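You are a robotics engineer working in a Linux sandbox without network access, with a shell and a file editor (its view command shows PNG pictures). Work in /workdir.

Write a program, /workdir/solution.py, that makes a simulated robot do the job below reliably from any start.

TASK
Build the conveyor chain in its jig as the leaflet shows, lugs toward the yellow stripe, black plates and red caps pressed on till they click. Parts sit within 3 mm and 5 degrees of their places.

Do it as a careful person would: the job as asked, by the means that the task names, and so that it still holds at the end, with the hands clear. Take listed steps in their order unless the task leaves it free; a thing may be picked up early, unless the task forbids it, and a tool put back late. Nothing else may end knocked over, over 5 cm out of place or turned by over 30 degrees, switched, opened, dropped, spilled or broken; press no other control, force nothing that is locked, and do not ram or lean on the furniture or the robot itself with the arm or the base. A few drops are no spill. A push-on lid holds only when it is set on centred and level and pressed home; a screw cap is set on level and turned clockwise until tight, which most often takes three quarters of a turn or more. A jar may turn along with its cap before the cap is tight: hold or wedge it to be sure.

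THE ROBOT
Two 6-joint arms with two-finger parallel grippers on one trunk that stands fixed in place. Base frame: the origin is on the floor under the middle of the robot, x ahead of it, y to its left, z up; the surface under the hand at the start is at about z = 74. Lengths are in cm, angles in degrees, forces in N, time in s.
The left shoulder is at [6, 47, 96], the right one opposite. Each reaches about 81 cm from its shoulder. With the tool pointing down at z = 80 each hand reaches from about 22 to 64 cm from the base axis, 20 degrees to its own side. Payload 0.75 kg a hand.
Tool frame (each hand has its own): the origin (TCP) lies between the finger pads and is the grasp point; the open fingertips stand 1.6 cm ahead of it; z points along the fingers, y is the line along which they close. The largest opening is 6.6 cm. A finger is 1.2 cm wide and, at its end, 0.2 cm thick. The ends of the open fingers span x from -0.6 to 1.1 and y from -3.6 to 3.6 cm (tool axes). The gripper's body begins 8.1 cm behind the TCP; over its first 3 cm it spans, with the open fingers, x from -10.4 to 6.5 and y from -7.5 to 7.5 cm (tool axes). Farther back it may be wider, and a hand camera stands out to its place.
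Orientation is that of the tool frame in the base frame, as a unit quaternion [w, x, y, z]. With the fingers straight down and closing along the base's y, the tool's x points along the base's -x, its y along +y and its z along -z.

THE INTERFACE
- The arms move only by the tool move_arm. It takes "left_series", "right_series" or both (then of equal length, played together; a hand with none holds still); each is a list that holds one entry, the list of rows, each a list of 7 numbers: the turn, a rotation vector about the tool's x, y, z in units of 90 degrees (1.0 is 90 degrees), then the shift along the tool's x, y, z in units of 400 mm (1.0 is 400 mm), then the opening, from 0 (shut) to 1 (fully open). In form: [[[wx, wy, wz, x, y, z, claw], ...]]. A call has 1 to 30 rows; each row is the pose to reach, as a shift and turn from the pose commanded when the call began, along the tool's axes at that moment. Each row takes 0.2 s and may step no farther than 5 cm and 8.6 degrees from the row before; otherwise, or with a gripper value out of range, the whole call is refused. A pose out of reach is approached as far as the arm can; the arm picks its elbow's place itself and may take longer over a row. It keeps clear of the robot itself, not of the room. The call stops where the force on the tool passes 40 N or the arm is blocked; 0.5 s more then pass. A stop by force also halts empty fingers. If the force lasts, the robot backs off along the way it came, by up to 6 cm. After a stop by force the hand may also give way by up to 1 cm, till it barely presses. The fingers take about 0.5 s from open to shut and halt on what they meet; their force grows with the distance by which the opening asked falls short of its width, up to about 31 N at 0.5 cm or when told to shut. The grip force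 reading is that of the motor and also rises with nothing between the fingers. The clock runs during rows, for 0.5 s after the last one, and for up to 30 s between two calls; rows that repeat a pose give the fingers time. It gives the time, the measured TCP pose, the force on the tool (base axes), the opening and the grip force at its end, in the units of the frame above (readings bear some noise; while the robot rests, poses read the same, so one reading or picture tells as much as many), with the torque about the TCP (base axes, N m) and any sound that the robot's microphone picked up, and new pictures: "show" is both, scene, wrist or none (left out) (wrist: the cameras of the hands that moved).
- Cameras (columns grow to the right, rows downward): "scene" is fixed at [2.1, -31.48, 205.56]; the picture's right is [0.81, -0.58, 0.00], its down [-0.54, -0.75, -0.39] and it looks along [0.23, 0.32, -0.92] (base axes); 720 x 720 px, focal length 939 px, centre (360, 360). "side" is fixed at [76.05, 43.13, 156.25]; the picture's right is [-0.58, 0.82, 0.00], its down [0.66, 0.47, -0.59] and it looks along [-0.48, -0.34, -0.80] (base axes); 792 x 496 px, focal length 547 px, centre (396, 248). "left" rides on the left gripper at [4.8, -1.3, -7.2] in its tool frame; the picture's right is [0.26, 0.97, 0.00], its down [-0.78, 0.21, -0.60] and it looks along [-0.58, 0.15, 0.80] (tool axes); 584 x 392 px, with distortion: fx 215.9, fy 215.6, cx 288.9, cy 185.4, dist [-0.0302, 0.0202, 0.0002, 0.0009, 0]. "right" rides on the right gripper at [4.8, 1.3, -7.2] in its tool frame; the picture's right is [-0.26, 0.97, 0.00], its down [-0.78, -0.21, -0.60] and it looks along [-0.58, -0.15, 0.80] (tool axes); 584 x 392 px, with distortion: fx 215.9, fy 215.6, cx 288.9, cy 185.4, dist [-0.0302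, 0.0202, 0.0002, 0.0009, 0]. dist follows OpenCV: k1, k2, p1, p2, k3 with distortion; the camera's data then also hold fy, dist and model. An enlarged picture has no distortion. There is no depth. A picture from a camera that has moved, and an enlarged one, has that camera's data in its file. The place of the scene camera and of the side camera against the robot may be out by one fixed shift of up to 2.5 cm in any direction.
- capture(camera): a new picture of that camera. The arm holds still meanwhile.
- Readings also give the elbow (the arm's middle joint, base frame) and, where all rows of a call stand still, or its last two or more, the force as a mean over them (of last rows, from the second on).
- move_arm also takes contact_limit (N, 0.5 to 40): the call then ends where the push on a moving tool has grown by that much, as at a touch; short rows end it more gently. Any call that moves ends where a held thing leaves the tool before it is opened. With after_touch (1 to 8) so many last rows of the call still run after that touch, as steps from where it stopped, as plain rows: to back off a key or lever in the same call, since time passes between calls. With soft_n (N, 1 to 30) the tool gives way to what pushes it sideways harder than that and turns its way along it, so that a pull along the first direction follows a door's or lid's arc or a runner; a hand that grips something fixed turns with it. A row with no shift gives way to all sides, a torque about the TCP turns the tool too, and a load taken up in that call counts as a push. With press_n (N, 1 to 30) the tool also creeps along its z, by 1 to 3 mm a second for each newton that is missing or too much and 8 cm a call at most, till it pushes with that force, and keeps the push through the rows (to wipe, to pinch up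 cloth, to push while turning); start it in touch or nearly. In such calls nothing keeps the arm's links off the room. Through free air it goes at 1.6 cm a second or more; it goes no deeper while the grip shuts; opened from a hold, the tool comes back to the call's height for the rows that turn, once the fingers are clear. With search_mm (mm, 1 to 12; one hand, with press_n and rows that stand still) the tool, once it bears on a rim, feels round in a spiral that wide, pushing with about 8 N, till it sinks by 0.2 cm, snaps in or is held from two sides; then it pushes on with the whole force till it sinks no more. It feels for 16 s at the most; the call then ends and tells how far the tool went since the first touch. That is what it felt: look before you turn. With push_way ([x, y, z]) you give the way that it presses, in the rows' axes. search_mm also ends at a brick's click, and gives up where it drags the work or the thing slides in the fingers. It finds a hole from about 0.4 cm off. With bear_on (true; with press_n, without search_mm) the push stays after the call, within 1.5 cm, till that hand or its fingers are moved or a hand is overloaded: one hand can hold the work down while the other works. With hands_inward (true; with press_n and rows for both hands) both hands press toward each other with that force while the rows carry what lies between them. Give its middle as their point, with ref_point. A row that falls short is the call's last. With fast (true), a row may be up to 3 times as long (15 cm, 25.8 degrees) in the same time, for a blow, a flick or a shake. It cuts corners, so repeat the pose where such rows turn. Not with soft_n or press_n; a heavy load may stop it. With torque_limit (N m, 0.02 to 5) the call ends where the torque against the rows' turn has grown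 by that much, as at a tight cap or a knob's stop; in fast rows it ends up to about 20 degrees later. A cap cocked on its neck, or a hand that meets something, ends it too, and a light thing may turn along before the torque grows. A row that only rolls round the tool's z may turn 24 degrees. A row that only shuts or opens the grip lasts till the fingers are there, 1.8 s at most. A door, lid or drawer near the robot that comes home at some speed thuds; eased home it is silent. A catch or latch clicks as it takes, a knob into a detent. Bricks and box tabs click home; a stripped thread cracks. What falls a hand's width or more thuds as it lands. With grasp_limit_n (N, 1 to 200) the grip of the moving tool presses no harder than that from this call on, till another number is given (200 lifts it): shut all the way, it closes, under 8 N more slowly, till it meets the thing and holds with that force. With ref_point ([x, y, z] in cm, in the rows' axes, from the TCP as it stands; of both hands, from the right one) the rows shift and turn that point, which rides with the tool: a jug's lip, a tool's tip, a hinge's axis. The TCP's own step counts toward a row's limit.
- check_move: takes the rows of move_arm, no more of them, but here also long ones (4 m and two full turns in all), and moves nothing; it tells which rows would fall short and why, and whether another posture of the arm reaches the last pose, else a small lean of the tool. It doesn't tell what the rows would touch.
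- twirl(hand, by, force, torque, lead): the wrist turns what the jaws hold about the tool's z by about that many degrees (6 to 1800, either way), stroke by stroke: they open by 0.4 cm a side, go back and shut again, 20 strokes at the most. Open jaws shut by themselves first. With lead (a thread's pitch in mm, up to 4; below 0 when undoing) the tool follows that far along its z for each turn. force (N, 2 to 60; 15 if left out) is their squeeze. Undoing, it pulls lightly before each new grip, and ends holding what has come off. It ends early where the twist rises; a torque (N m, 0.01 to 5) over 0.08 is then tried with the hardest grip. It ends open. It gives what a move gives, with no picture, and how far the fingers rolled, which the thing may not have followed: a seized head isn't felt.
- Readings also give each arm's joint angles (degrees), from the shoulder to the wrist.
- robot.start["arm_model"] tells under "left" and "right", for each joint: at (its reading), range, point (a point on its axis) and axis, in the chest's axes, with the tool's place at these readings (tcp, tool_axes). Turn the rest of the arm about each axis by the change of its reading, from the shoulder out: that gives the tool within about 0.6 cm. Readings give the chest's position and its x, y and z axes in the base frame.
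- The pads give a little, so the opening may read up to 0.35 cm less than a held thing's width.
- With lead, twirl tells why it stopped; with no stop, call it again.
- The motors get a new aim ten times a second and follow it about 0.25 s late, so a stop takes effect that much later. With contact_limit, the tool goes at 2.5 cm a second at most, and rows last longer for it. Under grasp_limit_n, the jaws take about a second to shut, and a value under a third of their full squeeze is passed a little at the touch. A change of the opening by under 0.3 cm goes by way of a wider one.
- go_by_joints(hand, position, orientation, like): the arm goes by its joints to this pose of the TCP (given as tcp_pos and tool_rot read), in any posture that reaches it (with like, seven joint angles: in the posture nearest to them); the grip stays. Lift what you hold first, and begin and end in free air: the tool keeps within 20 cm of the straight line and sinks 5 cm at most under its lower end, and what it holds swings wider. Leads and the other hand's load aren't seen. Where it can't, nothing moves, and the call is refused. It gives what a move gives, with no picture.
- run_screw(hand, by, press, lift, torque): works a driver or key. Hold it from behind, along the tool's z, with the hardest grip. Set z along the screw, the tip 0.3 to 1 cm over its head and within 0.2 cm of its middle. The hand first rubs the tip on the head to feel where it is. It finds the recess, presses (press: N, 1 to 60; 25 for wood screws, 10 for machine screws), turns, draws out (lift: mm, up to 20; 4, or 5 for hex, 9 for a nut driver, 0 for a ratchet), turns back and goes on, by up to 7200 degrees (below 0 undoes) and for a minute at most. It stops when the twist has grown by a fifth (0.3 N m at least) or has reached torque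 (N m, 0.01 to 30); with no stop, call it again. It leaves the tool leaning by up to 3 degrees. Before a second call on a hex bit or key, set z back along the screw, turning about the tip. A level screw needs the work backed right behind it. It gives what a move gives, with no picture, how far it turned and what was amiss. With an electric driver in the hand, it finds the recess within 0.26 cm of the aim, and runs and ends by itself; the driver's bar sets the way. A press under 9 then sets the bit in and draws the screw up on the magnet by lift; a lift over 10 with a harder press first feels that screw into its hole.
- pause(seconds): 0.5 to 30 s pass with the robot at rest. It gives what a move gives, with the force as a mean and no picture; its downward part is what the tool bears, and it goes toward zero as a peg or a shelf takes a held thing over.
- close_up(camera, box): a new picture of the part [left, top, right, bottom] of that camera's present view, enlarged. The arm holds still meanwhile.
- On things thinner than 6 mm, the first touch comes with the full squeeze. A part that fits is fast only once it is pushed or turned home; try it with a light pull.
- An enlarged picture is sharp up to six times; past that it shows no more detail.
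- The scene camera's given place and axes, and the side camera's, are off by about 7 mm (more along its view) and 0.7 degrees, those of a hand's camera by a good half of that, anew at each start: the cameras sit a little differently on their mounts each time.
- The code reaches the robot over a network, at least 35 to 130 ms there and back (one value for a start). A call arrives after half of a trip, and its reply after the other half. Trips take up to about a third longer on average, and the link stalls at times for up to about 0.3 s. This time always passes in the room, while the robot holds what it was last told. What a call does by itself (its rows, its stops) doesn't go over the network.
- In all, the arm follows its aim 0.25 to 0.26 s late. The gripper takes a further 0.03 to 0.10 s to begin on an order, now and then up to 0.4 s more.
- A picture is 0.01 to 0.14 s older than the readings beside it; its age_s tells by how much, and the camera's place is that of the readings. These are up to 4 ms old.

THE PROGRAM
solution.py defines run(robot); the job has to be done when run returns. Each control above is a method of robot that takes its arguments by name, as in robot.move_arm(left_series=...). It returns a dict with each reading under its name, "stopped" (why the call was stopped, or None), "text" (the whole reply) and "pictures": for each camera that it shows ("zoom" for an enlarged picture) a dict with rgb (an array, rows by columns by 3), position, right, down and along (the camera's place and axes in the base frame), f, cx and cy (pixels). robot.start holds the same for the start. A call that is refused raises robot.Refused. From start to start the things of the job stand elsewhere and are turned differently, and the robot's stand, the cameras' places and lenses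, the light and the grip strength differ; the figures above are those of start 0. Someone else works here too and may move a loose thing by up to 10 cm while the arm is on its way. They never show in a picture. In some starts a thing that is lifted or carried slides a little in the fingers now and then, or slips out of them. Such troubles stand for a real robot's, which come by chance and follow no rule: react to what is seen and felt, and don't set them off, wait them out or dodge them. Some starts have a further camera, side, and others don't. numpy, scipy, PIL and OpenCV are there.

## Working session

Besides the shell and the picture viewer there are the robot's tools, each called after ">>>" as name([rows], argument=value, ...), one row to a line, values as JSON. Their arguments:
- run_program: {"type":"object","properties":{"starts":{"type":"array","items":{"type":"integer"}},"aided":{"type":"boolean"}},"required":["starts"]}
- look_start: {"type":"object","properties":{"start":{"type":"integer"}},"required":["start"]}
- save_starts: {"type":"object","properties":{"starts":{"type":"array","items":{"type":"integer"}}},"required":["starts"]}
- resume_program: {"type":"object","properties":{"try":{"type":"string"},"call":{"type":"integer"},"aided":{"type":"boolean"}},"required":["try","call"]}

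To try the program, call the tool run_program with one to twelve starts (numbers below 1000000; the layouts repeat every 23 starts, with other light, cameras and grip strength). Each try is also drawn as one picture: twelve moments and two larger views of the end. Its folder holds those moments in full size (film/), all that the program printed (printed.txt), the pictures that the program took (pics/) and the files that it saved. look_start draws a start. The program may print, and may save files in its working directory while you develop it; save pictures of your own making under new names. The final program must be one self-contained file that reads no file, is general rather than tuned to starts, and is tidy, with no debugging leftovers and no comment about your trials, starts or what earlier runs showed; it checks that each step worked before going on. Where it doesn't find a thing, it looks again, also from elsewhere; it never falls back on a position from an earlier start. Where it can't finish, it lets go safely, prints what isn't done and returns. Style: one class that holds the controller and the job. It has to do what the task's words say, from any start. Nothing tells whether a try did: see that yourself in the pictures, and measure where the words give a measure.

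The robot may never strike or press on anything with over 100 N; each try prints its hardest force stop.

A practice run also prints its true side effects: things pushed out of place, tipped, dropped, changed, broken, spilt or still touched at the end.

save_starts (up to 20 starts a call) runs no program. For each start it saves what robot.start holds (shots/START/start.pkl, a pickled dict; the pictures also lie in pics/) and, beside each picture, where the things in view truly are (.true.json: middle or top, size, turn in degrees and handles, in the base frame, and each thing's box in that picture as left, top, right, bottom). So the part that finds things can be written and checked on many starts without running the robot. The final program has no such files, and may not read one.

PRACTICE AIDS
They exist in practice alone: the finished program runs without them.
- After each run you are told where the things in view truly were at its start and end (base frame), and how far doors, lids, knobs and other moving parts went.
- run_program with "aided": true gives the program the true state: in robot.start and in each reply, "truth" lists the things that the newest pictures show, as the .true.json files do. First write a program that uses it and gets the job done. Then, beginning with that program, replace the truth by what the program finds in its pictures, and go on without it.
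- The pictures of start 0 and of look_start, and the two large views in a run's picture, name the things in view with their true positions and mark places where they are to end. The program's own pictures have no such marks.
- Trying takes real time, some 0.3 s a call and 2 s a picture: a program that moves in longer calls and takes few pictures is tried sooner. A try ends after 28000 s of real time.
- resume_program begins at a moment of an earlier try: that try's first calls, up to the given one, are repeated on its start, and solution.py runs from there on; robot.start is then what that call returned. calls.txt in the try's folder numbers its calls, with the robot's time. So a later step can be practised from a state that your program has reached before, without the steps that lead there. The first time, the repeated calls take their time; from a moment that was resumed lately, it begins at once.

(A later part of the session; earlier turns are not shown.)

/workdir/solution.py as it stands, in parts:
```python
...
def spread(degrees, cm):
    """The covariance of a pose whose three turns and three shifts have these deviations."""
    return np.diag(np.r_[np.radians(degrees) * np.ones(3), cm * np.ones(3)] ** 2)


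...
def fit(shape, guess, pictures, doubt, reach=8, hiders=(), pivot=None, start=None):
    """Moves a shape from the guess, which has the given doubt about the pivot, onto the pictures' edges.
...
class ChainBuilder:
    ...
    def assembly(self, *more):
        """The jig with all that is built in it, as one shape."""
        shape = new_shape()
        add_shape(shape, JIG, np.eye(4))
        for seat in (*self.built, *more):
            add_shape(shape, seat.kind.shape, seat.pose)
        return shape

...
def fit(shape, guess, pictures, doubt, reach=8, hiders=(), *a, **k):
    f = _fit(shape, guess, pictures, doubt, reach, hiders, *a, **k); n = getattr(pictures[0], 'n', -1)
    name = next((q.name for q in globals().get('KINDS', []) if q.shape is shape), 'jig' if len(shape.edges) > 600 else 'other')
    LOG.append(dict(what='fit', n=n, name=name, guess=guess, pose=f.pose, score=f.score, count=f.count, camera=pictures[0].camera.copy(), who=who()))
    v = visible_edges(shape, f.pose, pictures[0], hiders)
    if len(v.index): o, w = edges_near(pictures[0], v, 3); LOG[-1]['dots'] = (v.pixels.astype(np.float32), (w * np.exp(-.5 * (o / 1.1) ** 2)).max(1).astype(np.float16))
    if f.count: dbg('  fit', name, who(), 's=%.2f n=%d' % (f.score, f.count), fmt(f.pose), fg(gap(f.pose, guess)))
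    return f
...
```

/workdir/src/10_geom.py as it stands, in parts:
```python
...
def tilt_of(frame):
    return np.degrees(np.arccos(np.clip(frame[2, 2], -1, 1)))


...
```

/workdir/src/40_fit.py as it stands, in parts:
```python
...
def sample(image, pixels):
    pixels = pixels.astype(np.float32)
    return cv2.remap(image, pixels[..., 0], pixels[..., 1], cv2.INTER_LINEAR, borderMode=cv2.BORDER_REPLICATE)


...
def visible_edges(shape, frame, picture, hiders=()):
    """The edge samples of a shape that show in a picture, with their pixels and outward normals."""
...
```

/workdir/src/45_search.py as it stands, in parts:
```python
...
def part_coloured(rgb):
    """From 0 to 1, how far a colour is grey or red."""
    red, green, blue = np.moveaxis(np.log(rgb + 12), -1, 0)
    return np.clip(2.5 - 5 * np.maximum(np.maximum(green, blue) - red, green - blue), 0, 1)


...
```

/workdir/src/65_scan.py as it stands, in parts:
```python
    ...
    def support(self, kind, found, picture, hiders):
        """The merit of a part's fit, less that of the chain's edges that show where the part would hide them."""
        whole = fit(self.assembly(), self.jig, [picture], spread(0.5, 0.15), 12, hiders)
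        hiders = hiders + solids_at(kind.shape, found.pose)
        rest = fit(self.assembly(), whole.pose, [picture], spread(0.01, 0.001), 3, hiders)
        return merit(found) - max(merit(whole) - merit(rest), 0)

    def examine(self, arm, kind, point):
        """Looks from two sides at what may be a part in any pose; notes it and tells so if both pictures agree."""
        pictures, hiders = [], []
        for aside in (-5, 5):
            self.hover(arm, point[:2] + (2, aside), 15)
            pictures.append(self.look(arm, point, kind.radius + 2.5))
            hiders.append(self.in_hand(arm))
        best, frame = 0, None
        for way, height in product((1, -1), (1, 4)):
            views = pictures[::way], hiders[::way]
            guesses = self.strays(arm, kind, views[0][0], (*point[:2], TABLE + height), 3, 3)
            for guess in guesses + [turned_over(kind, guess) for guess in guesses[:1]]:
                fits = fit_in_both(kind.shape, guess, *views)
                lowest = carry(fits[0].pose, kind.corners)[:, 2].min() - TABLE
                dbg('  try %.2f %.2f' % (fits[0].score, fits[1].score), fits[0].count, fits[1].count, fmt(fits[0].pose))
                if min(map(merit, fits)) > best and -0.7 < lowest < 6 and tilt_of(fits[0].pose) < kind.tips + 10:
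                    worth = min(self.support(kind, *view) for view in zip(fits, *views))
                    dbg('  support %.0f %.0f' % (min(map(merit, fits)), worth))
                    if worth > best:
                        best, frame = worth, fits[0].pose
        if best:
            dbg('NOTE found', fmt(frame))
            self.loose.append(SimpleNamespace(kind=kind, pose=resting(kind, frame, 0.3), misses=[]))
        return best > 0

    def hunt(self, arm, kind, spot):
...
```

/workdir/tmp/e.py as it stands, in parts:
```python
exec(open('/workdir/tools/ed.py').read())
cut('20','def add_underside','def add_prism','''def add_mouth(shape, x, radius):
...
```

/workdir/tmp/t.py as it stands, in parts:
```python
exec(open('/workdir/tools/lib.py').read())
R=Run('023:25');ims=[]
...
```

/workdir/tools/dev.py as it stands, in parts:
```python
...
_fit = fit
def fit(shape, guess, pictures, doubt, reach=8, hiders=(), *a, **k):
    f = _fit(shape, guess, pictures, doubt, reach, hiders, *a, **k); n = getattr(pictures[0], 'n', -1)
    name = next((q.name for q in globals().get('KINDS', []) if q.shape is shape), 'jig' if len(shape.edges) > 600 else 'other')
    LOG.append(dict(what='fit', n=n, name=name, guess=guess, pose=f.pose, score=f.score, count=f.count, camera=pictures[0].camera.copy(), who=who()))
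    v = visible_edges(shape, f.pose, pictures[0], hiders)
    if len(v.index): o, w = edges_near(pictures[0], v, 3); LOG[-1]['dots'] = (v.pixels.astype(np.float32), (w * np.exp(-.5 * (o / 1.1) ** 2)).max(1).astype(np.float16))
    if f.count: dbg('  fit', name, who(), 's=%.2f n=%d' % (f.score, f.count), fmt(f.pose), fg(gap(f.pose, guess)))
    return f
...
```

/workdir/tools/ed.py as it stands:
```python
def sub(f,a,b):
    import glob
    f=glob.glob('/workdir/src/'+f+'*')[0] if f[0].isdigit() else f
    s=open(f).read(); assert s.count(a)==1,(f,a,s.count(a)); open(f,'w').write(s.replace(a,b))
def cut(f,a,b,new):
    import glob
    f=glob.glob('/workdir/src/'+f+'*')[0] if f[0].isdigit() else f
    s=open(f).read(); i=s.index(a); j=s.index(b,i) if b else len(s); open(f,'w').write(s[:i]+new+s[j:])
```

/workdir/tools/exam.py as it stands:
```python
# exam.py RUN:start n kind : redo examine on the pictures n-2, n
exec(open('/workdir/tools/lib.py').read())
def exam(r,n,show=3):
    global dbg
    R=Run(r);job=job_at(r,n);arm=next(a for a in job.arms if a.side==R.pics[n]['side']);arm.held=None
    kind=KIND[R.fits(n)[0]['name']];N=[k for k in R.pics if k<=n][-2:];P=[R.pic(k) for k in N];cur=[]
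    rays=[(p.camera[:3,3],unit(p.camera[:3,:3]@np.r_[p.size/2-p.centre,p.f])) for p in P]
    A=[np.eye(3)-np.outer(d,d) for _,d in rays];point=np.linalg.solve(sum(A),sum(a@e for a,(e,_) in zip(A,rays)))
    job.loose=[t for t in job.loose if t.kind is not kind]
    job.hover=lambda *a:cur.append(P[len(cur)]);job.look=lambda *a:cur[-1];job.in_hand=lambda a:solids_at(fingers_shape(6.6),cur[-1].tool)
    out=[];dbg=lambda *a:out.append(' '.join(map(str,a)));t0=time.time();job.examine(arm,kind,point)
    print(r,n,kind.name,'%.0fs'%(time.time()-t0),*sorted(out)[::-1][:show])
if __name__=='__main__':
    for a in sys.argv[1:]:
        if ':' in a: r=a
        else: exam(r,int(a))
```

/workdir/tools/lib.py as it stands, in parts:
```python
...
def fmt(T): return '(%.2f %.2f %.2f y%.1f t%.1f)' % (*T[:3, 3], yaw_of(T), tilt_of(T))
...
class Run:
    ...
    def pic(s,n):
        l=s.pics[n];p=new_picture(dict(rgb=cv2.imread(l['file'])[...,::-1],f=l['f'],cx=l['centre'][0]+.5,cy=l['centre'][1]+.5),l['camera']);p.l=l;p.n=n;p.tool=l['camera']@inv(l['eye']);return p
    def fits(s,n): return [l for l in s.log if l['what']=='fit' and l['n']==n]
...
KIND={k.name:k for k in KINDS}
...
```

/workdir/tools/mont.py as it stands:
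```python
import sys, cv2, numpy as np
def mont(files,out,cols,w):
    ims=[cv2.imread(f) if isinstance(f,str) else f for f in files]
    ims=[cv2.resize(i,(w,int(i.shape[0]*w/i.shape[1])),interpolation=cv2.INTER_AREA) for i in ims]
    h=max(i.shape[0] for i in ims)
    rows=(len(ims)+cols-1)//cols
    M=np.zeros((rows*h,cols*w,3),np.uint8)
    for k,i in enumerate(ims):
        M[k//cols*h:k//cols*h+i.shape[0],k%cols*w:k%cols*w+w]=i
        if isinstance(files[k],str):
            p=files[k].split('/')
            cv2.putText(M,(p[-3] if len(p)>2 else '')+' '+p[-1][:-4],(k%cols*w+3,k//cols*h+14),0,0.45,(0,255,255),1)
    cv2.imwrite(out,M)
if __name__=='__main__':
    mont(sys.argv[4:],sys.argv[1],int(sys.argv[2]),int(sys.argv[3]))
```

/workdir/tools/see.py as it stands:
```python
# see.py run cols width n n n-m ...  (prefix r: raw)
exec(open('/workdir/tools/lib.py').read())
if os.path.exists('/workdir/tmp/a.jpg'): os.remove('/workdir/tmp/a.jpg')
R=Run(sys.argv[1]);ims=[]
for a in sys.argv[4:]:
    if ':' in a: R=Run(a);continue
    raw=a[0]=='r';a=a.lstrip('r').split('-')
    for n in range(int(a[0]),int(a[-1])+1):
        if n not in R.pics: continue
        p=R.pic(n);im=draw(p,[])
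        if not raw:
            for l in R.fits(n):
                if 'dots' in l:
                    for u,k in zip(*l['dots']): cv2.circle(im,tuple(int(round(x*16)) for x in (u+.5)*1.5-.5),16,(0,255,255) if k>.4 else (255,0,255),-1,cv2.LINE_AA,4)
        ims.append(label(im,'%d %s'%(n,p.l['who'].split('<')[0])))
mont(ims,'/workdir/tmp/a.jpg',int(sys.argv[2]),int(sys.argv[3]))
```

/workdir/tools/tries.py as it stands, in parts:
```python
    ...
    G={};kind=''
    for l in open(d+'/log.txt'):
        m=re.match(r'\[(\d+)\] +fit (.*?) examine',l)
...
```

```bash
cd /workdir && sed -i 's/\*sorted(out)\[::-1\]\[:show\])/*[o.replace("support","").strip() for o in out if "try" not in o][-4:],sep=" | ")/' tools/exam.py && sed -i 's/^def fit(shape, guess/def fit(shape, guess/' tools/dev.py && python3 - <<'E'
import re,glob,subprocess
args=[]
for d in sorted(glob.glob('runs/02[34]_*')):
    L=open(d+'/log.txt').read()
    F=re.findall(r'\[(\d+)\] NOTE found (.*)',L)
    args.append((d[5:].replace('_start',':'),F))
exec(open('tools/exam.py').read().split("if __name__")[0])
for r,F in args:
    for n,t in F:
        print('was',t,end=' ');exam(r,int(n))
exam('024:31',843)
E
```

```text
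was (54.02 21.04 75.30 y-37.8 t102.2) 023:25 | 133 | pin link | 15s | 73 73 | NOTE found (54.14 21.01 75.42 y-37.5 t102.6)
was (54.02 21.08 75.27 y-37.6 t102.4) 023:25 | 183 | pin link | 23s | 65 65 | 66 66 | NOTE found (54.23 21.02 75.40 y-37.4 t102.7)
was (53.55 14.50 73.98 y-0.2 t0.3) 023:25 | 207 | pin link | 18s | 74 74 | NOTE found (53.73 14.42 74.02 y0.1 t0.4)
was (42.56 7.96 75.98 y-90.7 t0.0) 023:25 | 231 | pin link | 18s | 79 79 | 79 79 | 79 79 | NOTE found (42.51 7.99 76.06 y-90.6 t0.3)
was (42.27 6.08 77.23 y34.7 t102.3) 024:28 | 157 | pin link | 16s | 56 56 | NOTE found (42.27 6.08 77.24 y34.7 t102.3)
was (29.42 20.67 74.08 y-30.1 t0.6) 024:28 | 188 | pin link | 19s | 79 78 | NOTE found (29.42 20.67 74.08 y-30.1 t0.6)
was (32.00 22.86 75.28 y68.1 t104.8) 024:28 | 284 | bush link | 13s | 50 50 | 50 50 | NOTE found (32.00 22.86 75.28 y68.1 t104.8)
was (29.43 23.32 73.94 y-30.5 t0.7) 024:28 | 346 | bush link | 14s | 85 85 | 85 85 | NOTE found (29.43 23.32 73.94 y-30.5 t0.7)
was (45.11 1.30 76.16 y-91.0 t108.5) 024:28 | 482 | roller | 6s
was (35.98 12.81 74.05 y-71.0 t1.0) 024:28 | 731 | black plate | 7s | 58 58 | 58 58 | NOTE found (36.00 12.73 74.04 y-70.9 t0.9)
was (49.60 20.78 74.02 y-28.7 t0.1) 024:28 | 870 | lug plate | 23s | 92 92 | 92 92 | NOTE found (49.54 20.78 74.03 y-28.8 t0.3)
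was (29.95 24.74 74.15 y-119.9 t0.3) 024:28 | 1000 | cap | 4s | 52 52 | 52 52 | NOTE found (29.95 24.74 74.15 y59.1 t0.3)
was (49.39 24.73 74.81 y142.8 t90.7) 024:28 | 2497 | cap | 5s | 32 32 | 32 32 | NOTE found (49.39 24.73 74.82 y-37.3 t90.7)
was (32.58 26.95 74.06 y-119.6 t2.7) 024:28 | 2611 | cap | 5s | 36 36 | 36 36 | NOTE found (32.57 26.95 74.07 y-130.3 t2.8)
was (54.19 2.98 74.00 y68.2 t0.3) 024:29 | 156 | pin link | 19s | 101 101 | 101 101 | NOTE found (54.19 2.98 74.00 y68.2 t0.3)
was (39.22 11.92 74.75 y0.9 t96.6) 024:29 | 267 | bush link | 18s | 43 41 | NOTE found (39.20 11.92 75.18 y0.9 t104.5)
was (32.15 -18.00 74.07 y31.1 t1.1) 024:29 | 337 | bush link | 21s | 108 108 | NOTE found (32.15 -18.00 74.07 y31.1 t1.1)
was (37.55 15.37 73.92 y-15.3 t0.4) 024:29 | 463 | roller | 8s | 75 75 | 75 75 | 75 75 | NOTE found (37.55 15.34 73.92 y-15.8 t0.4)
was (56.43 -1.58 73.94 y-52.1 t0.1) 024:29 | 555 | roller | 4s | 77 77 | 77 77 | 77 77 | NOTE found (56.38 -1.59 73.95 y-119.3 t0.1)
was (53.72 7.45 75.21 y-91.0 t105.0) 024:30 | 309 | pin link | 15s
was (29.22 17.82 75.05 y-30.4 t99.9) 024:30 | 348 | pin link | 17s | 62 62 | 62 62 | NOTE found (29.25 17.85 75.18 y-30.4 t101.4)
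was (25.13 41.68 74.10 y-89.3 t0.9) 024:30 | 450 | bush link | 16s | 91 91 | 91 91 | NOTE found (25.13 41.68 74.10 y-89.3 t0.9)
was (32.75 10.39 75.49 y47.0 t105.2) 024:30 | 476 | bush link | 17s | 34 33 | 34 33 | 34 33 | NOTE found (32.75 10.39 75.49 y47.0 t105.2)
was (28.94 14.13 74.04 y-28.1 t1.1) 024:30 | 602 | bush link | 18s | 78 78 | 78 78 | 78 78 | NOTE found (28.94 14.13 74.04 y-28.1 t1.1)
was (26.24 13.20 73.97 y-8.4 t0.2) 024:30 | 729 | roller | 4s | 69 69 | NOTE found (26.24 13.20 73.97 y171.8 t0.2)
was (34.51 14.11 74.10 y83.2 t0.2) 024:30 | 917 | black plate | 8s | 58 58 | 58 58 | NOTE found (34.51 14.11 74.10 y83.2 t0.2)
was (42.60 18.55 76.50 y-97.4 t78.3) 024:30 | 1026 | lug plate | 28s | 42 -19 | 47 21 | 37 -32 | NOTE found (42.65 18.93 76.27 y-97.9 t78.2)
was (42.49 19.10 77.00 y-96.9 t78.6) 024:30 | 1034 | lug plate | 27s | 46 -13 | 9 1 | 33 -42 | NOTE found (44.05 16.97 77.21 y71.4 t103.3)
was (40.97 8.37 78.44 y89.9 t175.5) 024:30 | 1044 | lug plate | 27s | 36 -25 | 36 -24 | 37 -25 | NOTE found (42.45 7.99 77.27 y-100.8 t76.9)
was (37.00 1.91 73.93 y-84.7 t0.2) 024:31 | 165 | pin link | 13s | 82 82 | NOTE found (37.01 1.91 73.98 y-84.8 t0.2)
was (30.83 26.32 73.94 y-89.8 t0.7) 024:31 | 236 | bush link | 14s | 104 104 | 104 104 | 104 104 | NOTE found (30.86 26.24 73.94 y-89.9 t1.0)
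was (35.59 11.22 75.29 y76.8 t105.7) 024:31 | 261 | bush link | 12s | 42 40 | 42 40 | 42 40 | NOTE found (35.58 11.27 75.31 y76.9 t105.5)
was (32.15 31.13 73.92 y-0.4 t0.8) 024:31 | 341 | bush link | 14s | 89 89 | 89 89 | 89 89 | NOTE found (32.15 31.13 73.92 y-0.4 t0.8)
was (47.93 8.05 75.56 y-89.7 t93.0) 024:31 | 475 | roller | 5s | 33 33 | NOTE found (47.93 8.05 75.56 y90.3 t93.0)
was (32.01 10.51 73.91 y96.8 t0.2) 024:31 | 622 | roller | 5s | 74 74 | 74 74 | NOTE found (32.01 10.51 73.91 y-142.7 t0.2)
was (49.81 9.73 74.03 y-89.2 t0.1) 024:31 | 722 | black plate | 11s | 54 54 | 65 65 | NOTE found (49.81 9.73 74.03 y-89.2 t0.1)
was (40.98 17.46 78.46 y91.5 t175.4) 024:31 | 847 | lug plate | 26s | 31 -27 | 49 -8 | 48 -9 | 40 -22
024:31 | 843 | lug plate | 19s | 97 97 | NOTE found (50.23 8.44 74.03 y-146.3 t0.6)
```

```bash
cd /workdir && W=120 ./lg 024:28 482 482 | grep try | awk '$3>0.4'; W=120 ./lg 024:30 309 309 | grep try | awk '$3>0.4'; ./sm 024:30 130 400; python3 tools/see.py 024:28 4 380 r480 r482 024:30 r307 r309
```

```text
[482] try 0.49 0.13 78 78 (39.63 4.98 81.20 y94.7 t81.8)
[482] try 0.64 0.10 78 68 (39.42 4.58 82.06 y94.8 t78.2)
[482] try 0.73 0.18 92 96 (42.83 6.39 76.90 y96.6 t66.3)
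[482] try 0.44 0.64 78 93 (45.11 1.30 76.16 y-91.0 t108.5)
[309] try 0.61 0.59 237 243 (53.72 7.45 75.21 y-91.0 t105.0)
[309] try 0.61 0.59 237 242 (53.72 7.45 75.21 y-91.0 t105.1)
[309] try 0.59 0.61 242 237 (53.61 7.48 75.33 y88.7 t103.0)
[309] try 0.59 0.61 242 237 (53.61 7.48 75.34 y88.7 t103.0)
start30: ok | P3 r138>(11) l156 {169 drop} !171:P slipped out of fingers! ok {309 found (53.72 7.45 75.21 y-91.0 t105.0)} l309>(10) !318:fingers missed P! ok l323>(11) {348 found (29.22 17.82 75.05 y-30.4 t99.9)} l348> l367 ok | B0 l400
```

View /workdir/tmp/a.jpg

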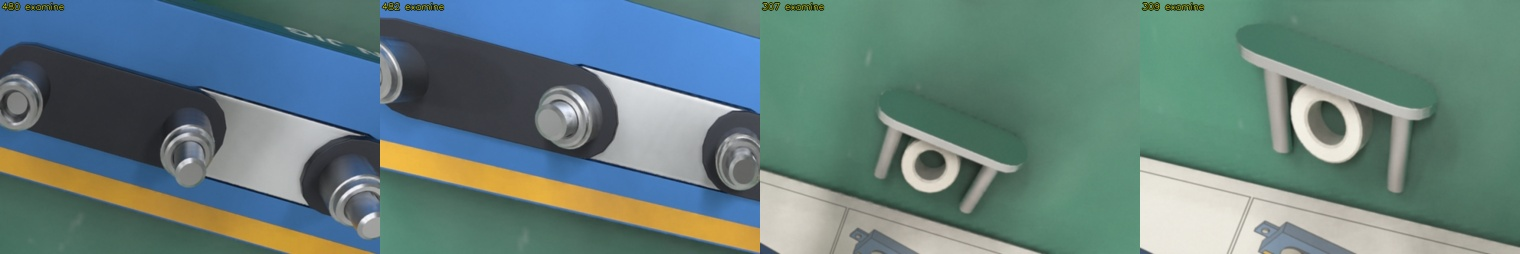

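```bash
cd /workdir && python3 - <<'E'
import re
exec(open('tools/lib.py').read())
for d in sorted(glob.glob('runs/02[34]_*')):
    L=open(d+'/log.txt').read();r=d[5:].replace('_start',':');R=Run(r);out=[]
    for n,t in re.findall(r'\[(\d+)\] NOTE found (.*)',L):
        n=int(n);N=[k for k in R.pics if k<=n][-2:]
        f=[f for k in N for f in R.fits(k) if fmt(f['pose'])==t][-1]
        c=[]
        for k in N:
            p=R.pic(k);v=visible_edges(KIND[f['name']].shape,f['pose'],p)
            c.append(part_coloured(sample(p.rgb,(v.pixels-3*v.normals)[None])).mean())
        out.append('%d %s t%.0f %.2f %.2f'%(n,f['name'][:3],tilt_of(f['pose']),*c))
    print(r,' | '.join(out))
E
```

```text
023:25 133 pin t102 0.81 0.74 | 183 pin t102 0.84 0.72 | 207 pin t0 0.98 1.00 | 231 pin t0 0.95 0.94
024:26 
024:27 
024:28 157 pin t102 0.74 0.87 | 188 pin t1 0.96 0.97 | 284 bus t105 0.72 0.74 | 346 bus t1 1.00 1.00 | 482 rol t109 0.11 0.41 | 731 bla t1 1.00 1.00 | 870 lug t0 1.00 1.00 | 1000 cap t0 1.00 1.00 | 2497 cap t91 1.00 1.00 | 2611 cap t3 1.00 1.00
024:29 156 pin t0 0.98 0.97 | 267 bus t97 0.91 0.80 | 337 bus t1 1.00 1.00 | 463 rol t0 1.00 1.00 | 555 rol t0 1.00 1.00
024:30 309 pin t105 0.93 0.87 | 348 pin t100 0.88 0.97 | 450 bus t1 1.00 1.00 | 476 bus t105 0.77 0.91 | 602 bus t1 1.00 1.00 | 729 rol t0 1.00 1.00 | 917 bla t0 1.00 1.00 | 1026 lug t78 0.21 0.14 | 1034 lug t79 0.24 0.16 | 1044 lug t176 0.84 0.80
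024:31 165 pin t0 0.99 1.00 | 236 bus t1 1.00 1.00 | 261 bus t106 0.74 0.93 | 341 bus t1 0.99 1.00 | 475 rol t93 0.92 0.92 | 622 rol t0 1.00 1.00 | 722 bla t0 1.00 1.00 | 847 lug t175 0.81 0.81
```

```bash
cd /workdir && python3 - <<'E'
exec(open('/workdir/tools/ed.py').read())
sub('65','''        whole = fit(self.assembly(), self.jig, [picture], spread(0.5, 0.15), 12, hiders)
''','''        seen = visible_edges(kind.shape, found.pose, picture)
        if part_coloured(sample(picture.rgb, (seen.pixels - 3 * seen.normals)[None])).mean() < 0.5:
            return 0
        whole = fit(self.assembly(), self.jig, [picture], spread(0.5, 0.15), 12, hiders)
''')
E
python3 tools/exam.py 024:30 1026 1044 024:28 284; ./mk; python3 -m pyflakes solution.py 2>&1 | head; python3 -c "exec(open('solution.py').read())"; rm -f log.txt
```

```text
024:30 | 1026 | lug plate | 20s | 42 -19 | 47 0 | 37 -32 | NOTE found (44.13 16.68 76.98 y114.6 t104.3)
024:30 | 1044 | lug plate | 21s | 42 0 | 36 -25 | 36 -24 | 37 -25
024:28 | 284 | bush link | 14s | 50 50 | 50 50 | NOTE found (32.00 22.86 75.28 y68.1 t104.8)
python3.13: No module named pyflakes
```

>>> run_program(starts=[32], aided=true)

```text
start 32: the program ran to its end; ended at 1187 s after 786 calls; force stops 0; side effects: none; picture: runs/025_start32/film.png
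truly, at the start (base frame, cm): pin link middle [21.0, 23.7, 76.1], turned 110.0 degrees; lug plate middle [37.2, -19.3, 76.4], turned -90.0 degrees; pin link middle [48.0, 27.8, 76.1], turned -128.0 degrees; lug plate middle [47.5, -2.8, 75.0], turned -14.0 degrees; bush link middle [27.7, 45.9, 75.2], turned -131.0 degrees; bush link middle [27.5, 24.2, 75.2], turned -71.0 degrees; bush link middle [20.5, 38.0, 75.2], turned -72.0 degrees; white chain roller middle [26.3, 3.7, 74.8], turned -109.0 degrees; white chain roller middle [46.2, 6.4, 74.8], turned 8.0 degrees; white chain roller middle [26.6, -33.4, 74.8], turned 9.0 degrees; white chain roller middle [48.8, 16.5, 74.8], turned 18.0 degrees; white chain roller middle [27.2, 10.9, 74.8], turned -121.0 degrees; white chain roller middle [36.1, -32.3, 74.8], turned 179.0 degrees; red pin cap middle [21.9, -19.8, 74.6], turned 177.0 degrees; red pin cap middle [44.7, -10.9, 74.6], turned -132.0 degrees; red pin cap middle [42.3, -28.7, 74.6], turned 1.0 degrees
truly, at the end (base frame, cm): pin link middle [37.2, 4.6, 77.7], turned -90.0 degrees; lug plate middle [37.7, 4.6, 79.4], turned -90.0 degrees; pin link middle [37.2, 14.7, 77.7], turned -90.0 degrees; lug plate middle [37.7, 14.7, 79.4], turned -90.0 degrees; bush link middle [37.2, 19.8, 77.2], turned -90.0 degrees; bush link middle [37.2, 9.7, 77.2], turned 90.0 degrees; bush link middle [37.2, -0.5, 77.2], turned 90.0 degrees; white chain roller middle [37.2, 12.2, 77.2], turned 61.0 degrees; white chain roller middle [37.1, 7.1, 77.2], turned 18.0 degrees; white chain roller middle [37.2, -3.1, 77.2], turned -120.0 degrees; white chain roller middle [37.3, 22.3, 77.2], turned 150.0 degrees; white chain roller middle [37.2, 17.3, 77.2], turned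 -150.0 degrees; white chain roller middle [37.2, 2.0, 77.2], turned 15.0 degrees; red pin cap middle [37.2, 2.0, 79.5], turned 17.0 degrees; red pin cap middle [37.2, 12.2, 79.5], turned 179.0 degrees; red pin cap middle [37.2, 7.1, 79.5], turned 137.0 degrees
built 20 calls 786 sim 1186 real 1615 cpu 207
```

```bash
cd /workdir && python3 - <<'E'
exec(open('/workdir/tools/ed.py').read())
sub('65','best, frame = 0, None','best, frame = 20, None')
sub('65','        if best:\n','        if frame is not None:\n')
sub('65','        return best > 0\n','        return frame is not None\n')
E
python3 tools/exam.py 024:30 1026; ./mk
```

```text
024:30 | 1026 | lug plate | 16s | 52 0 | 42 -19 | 47 0 | 37 -32
```

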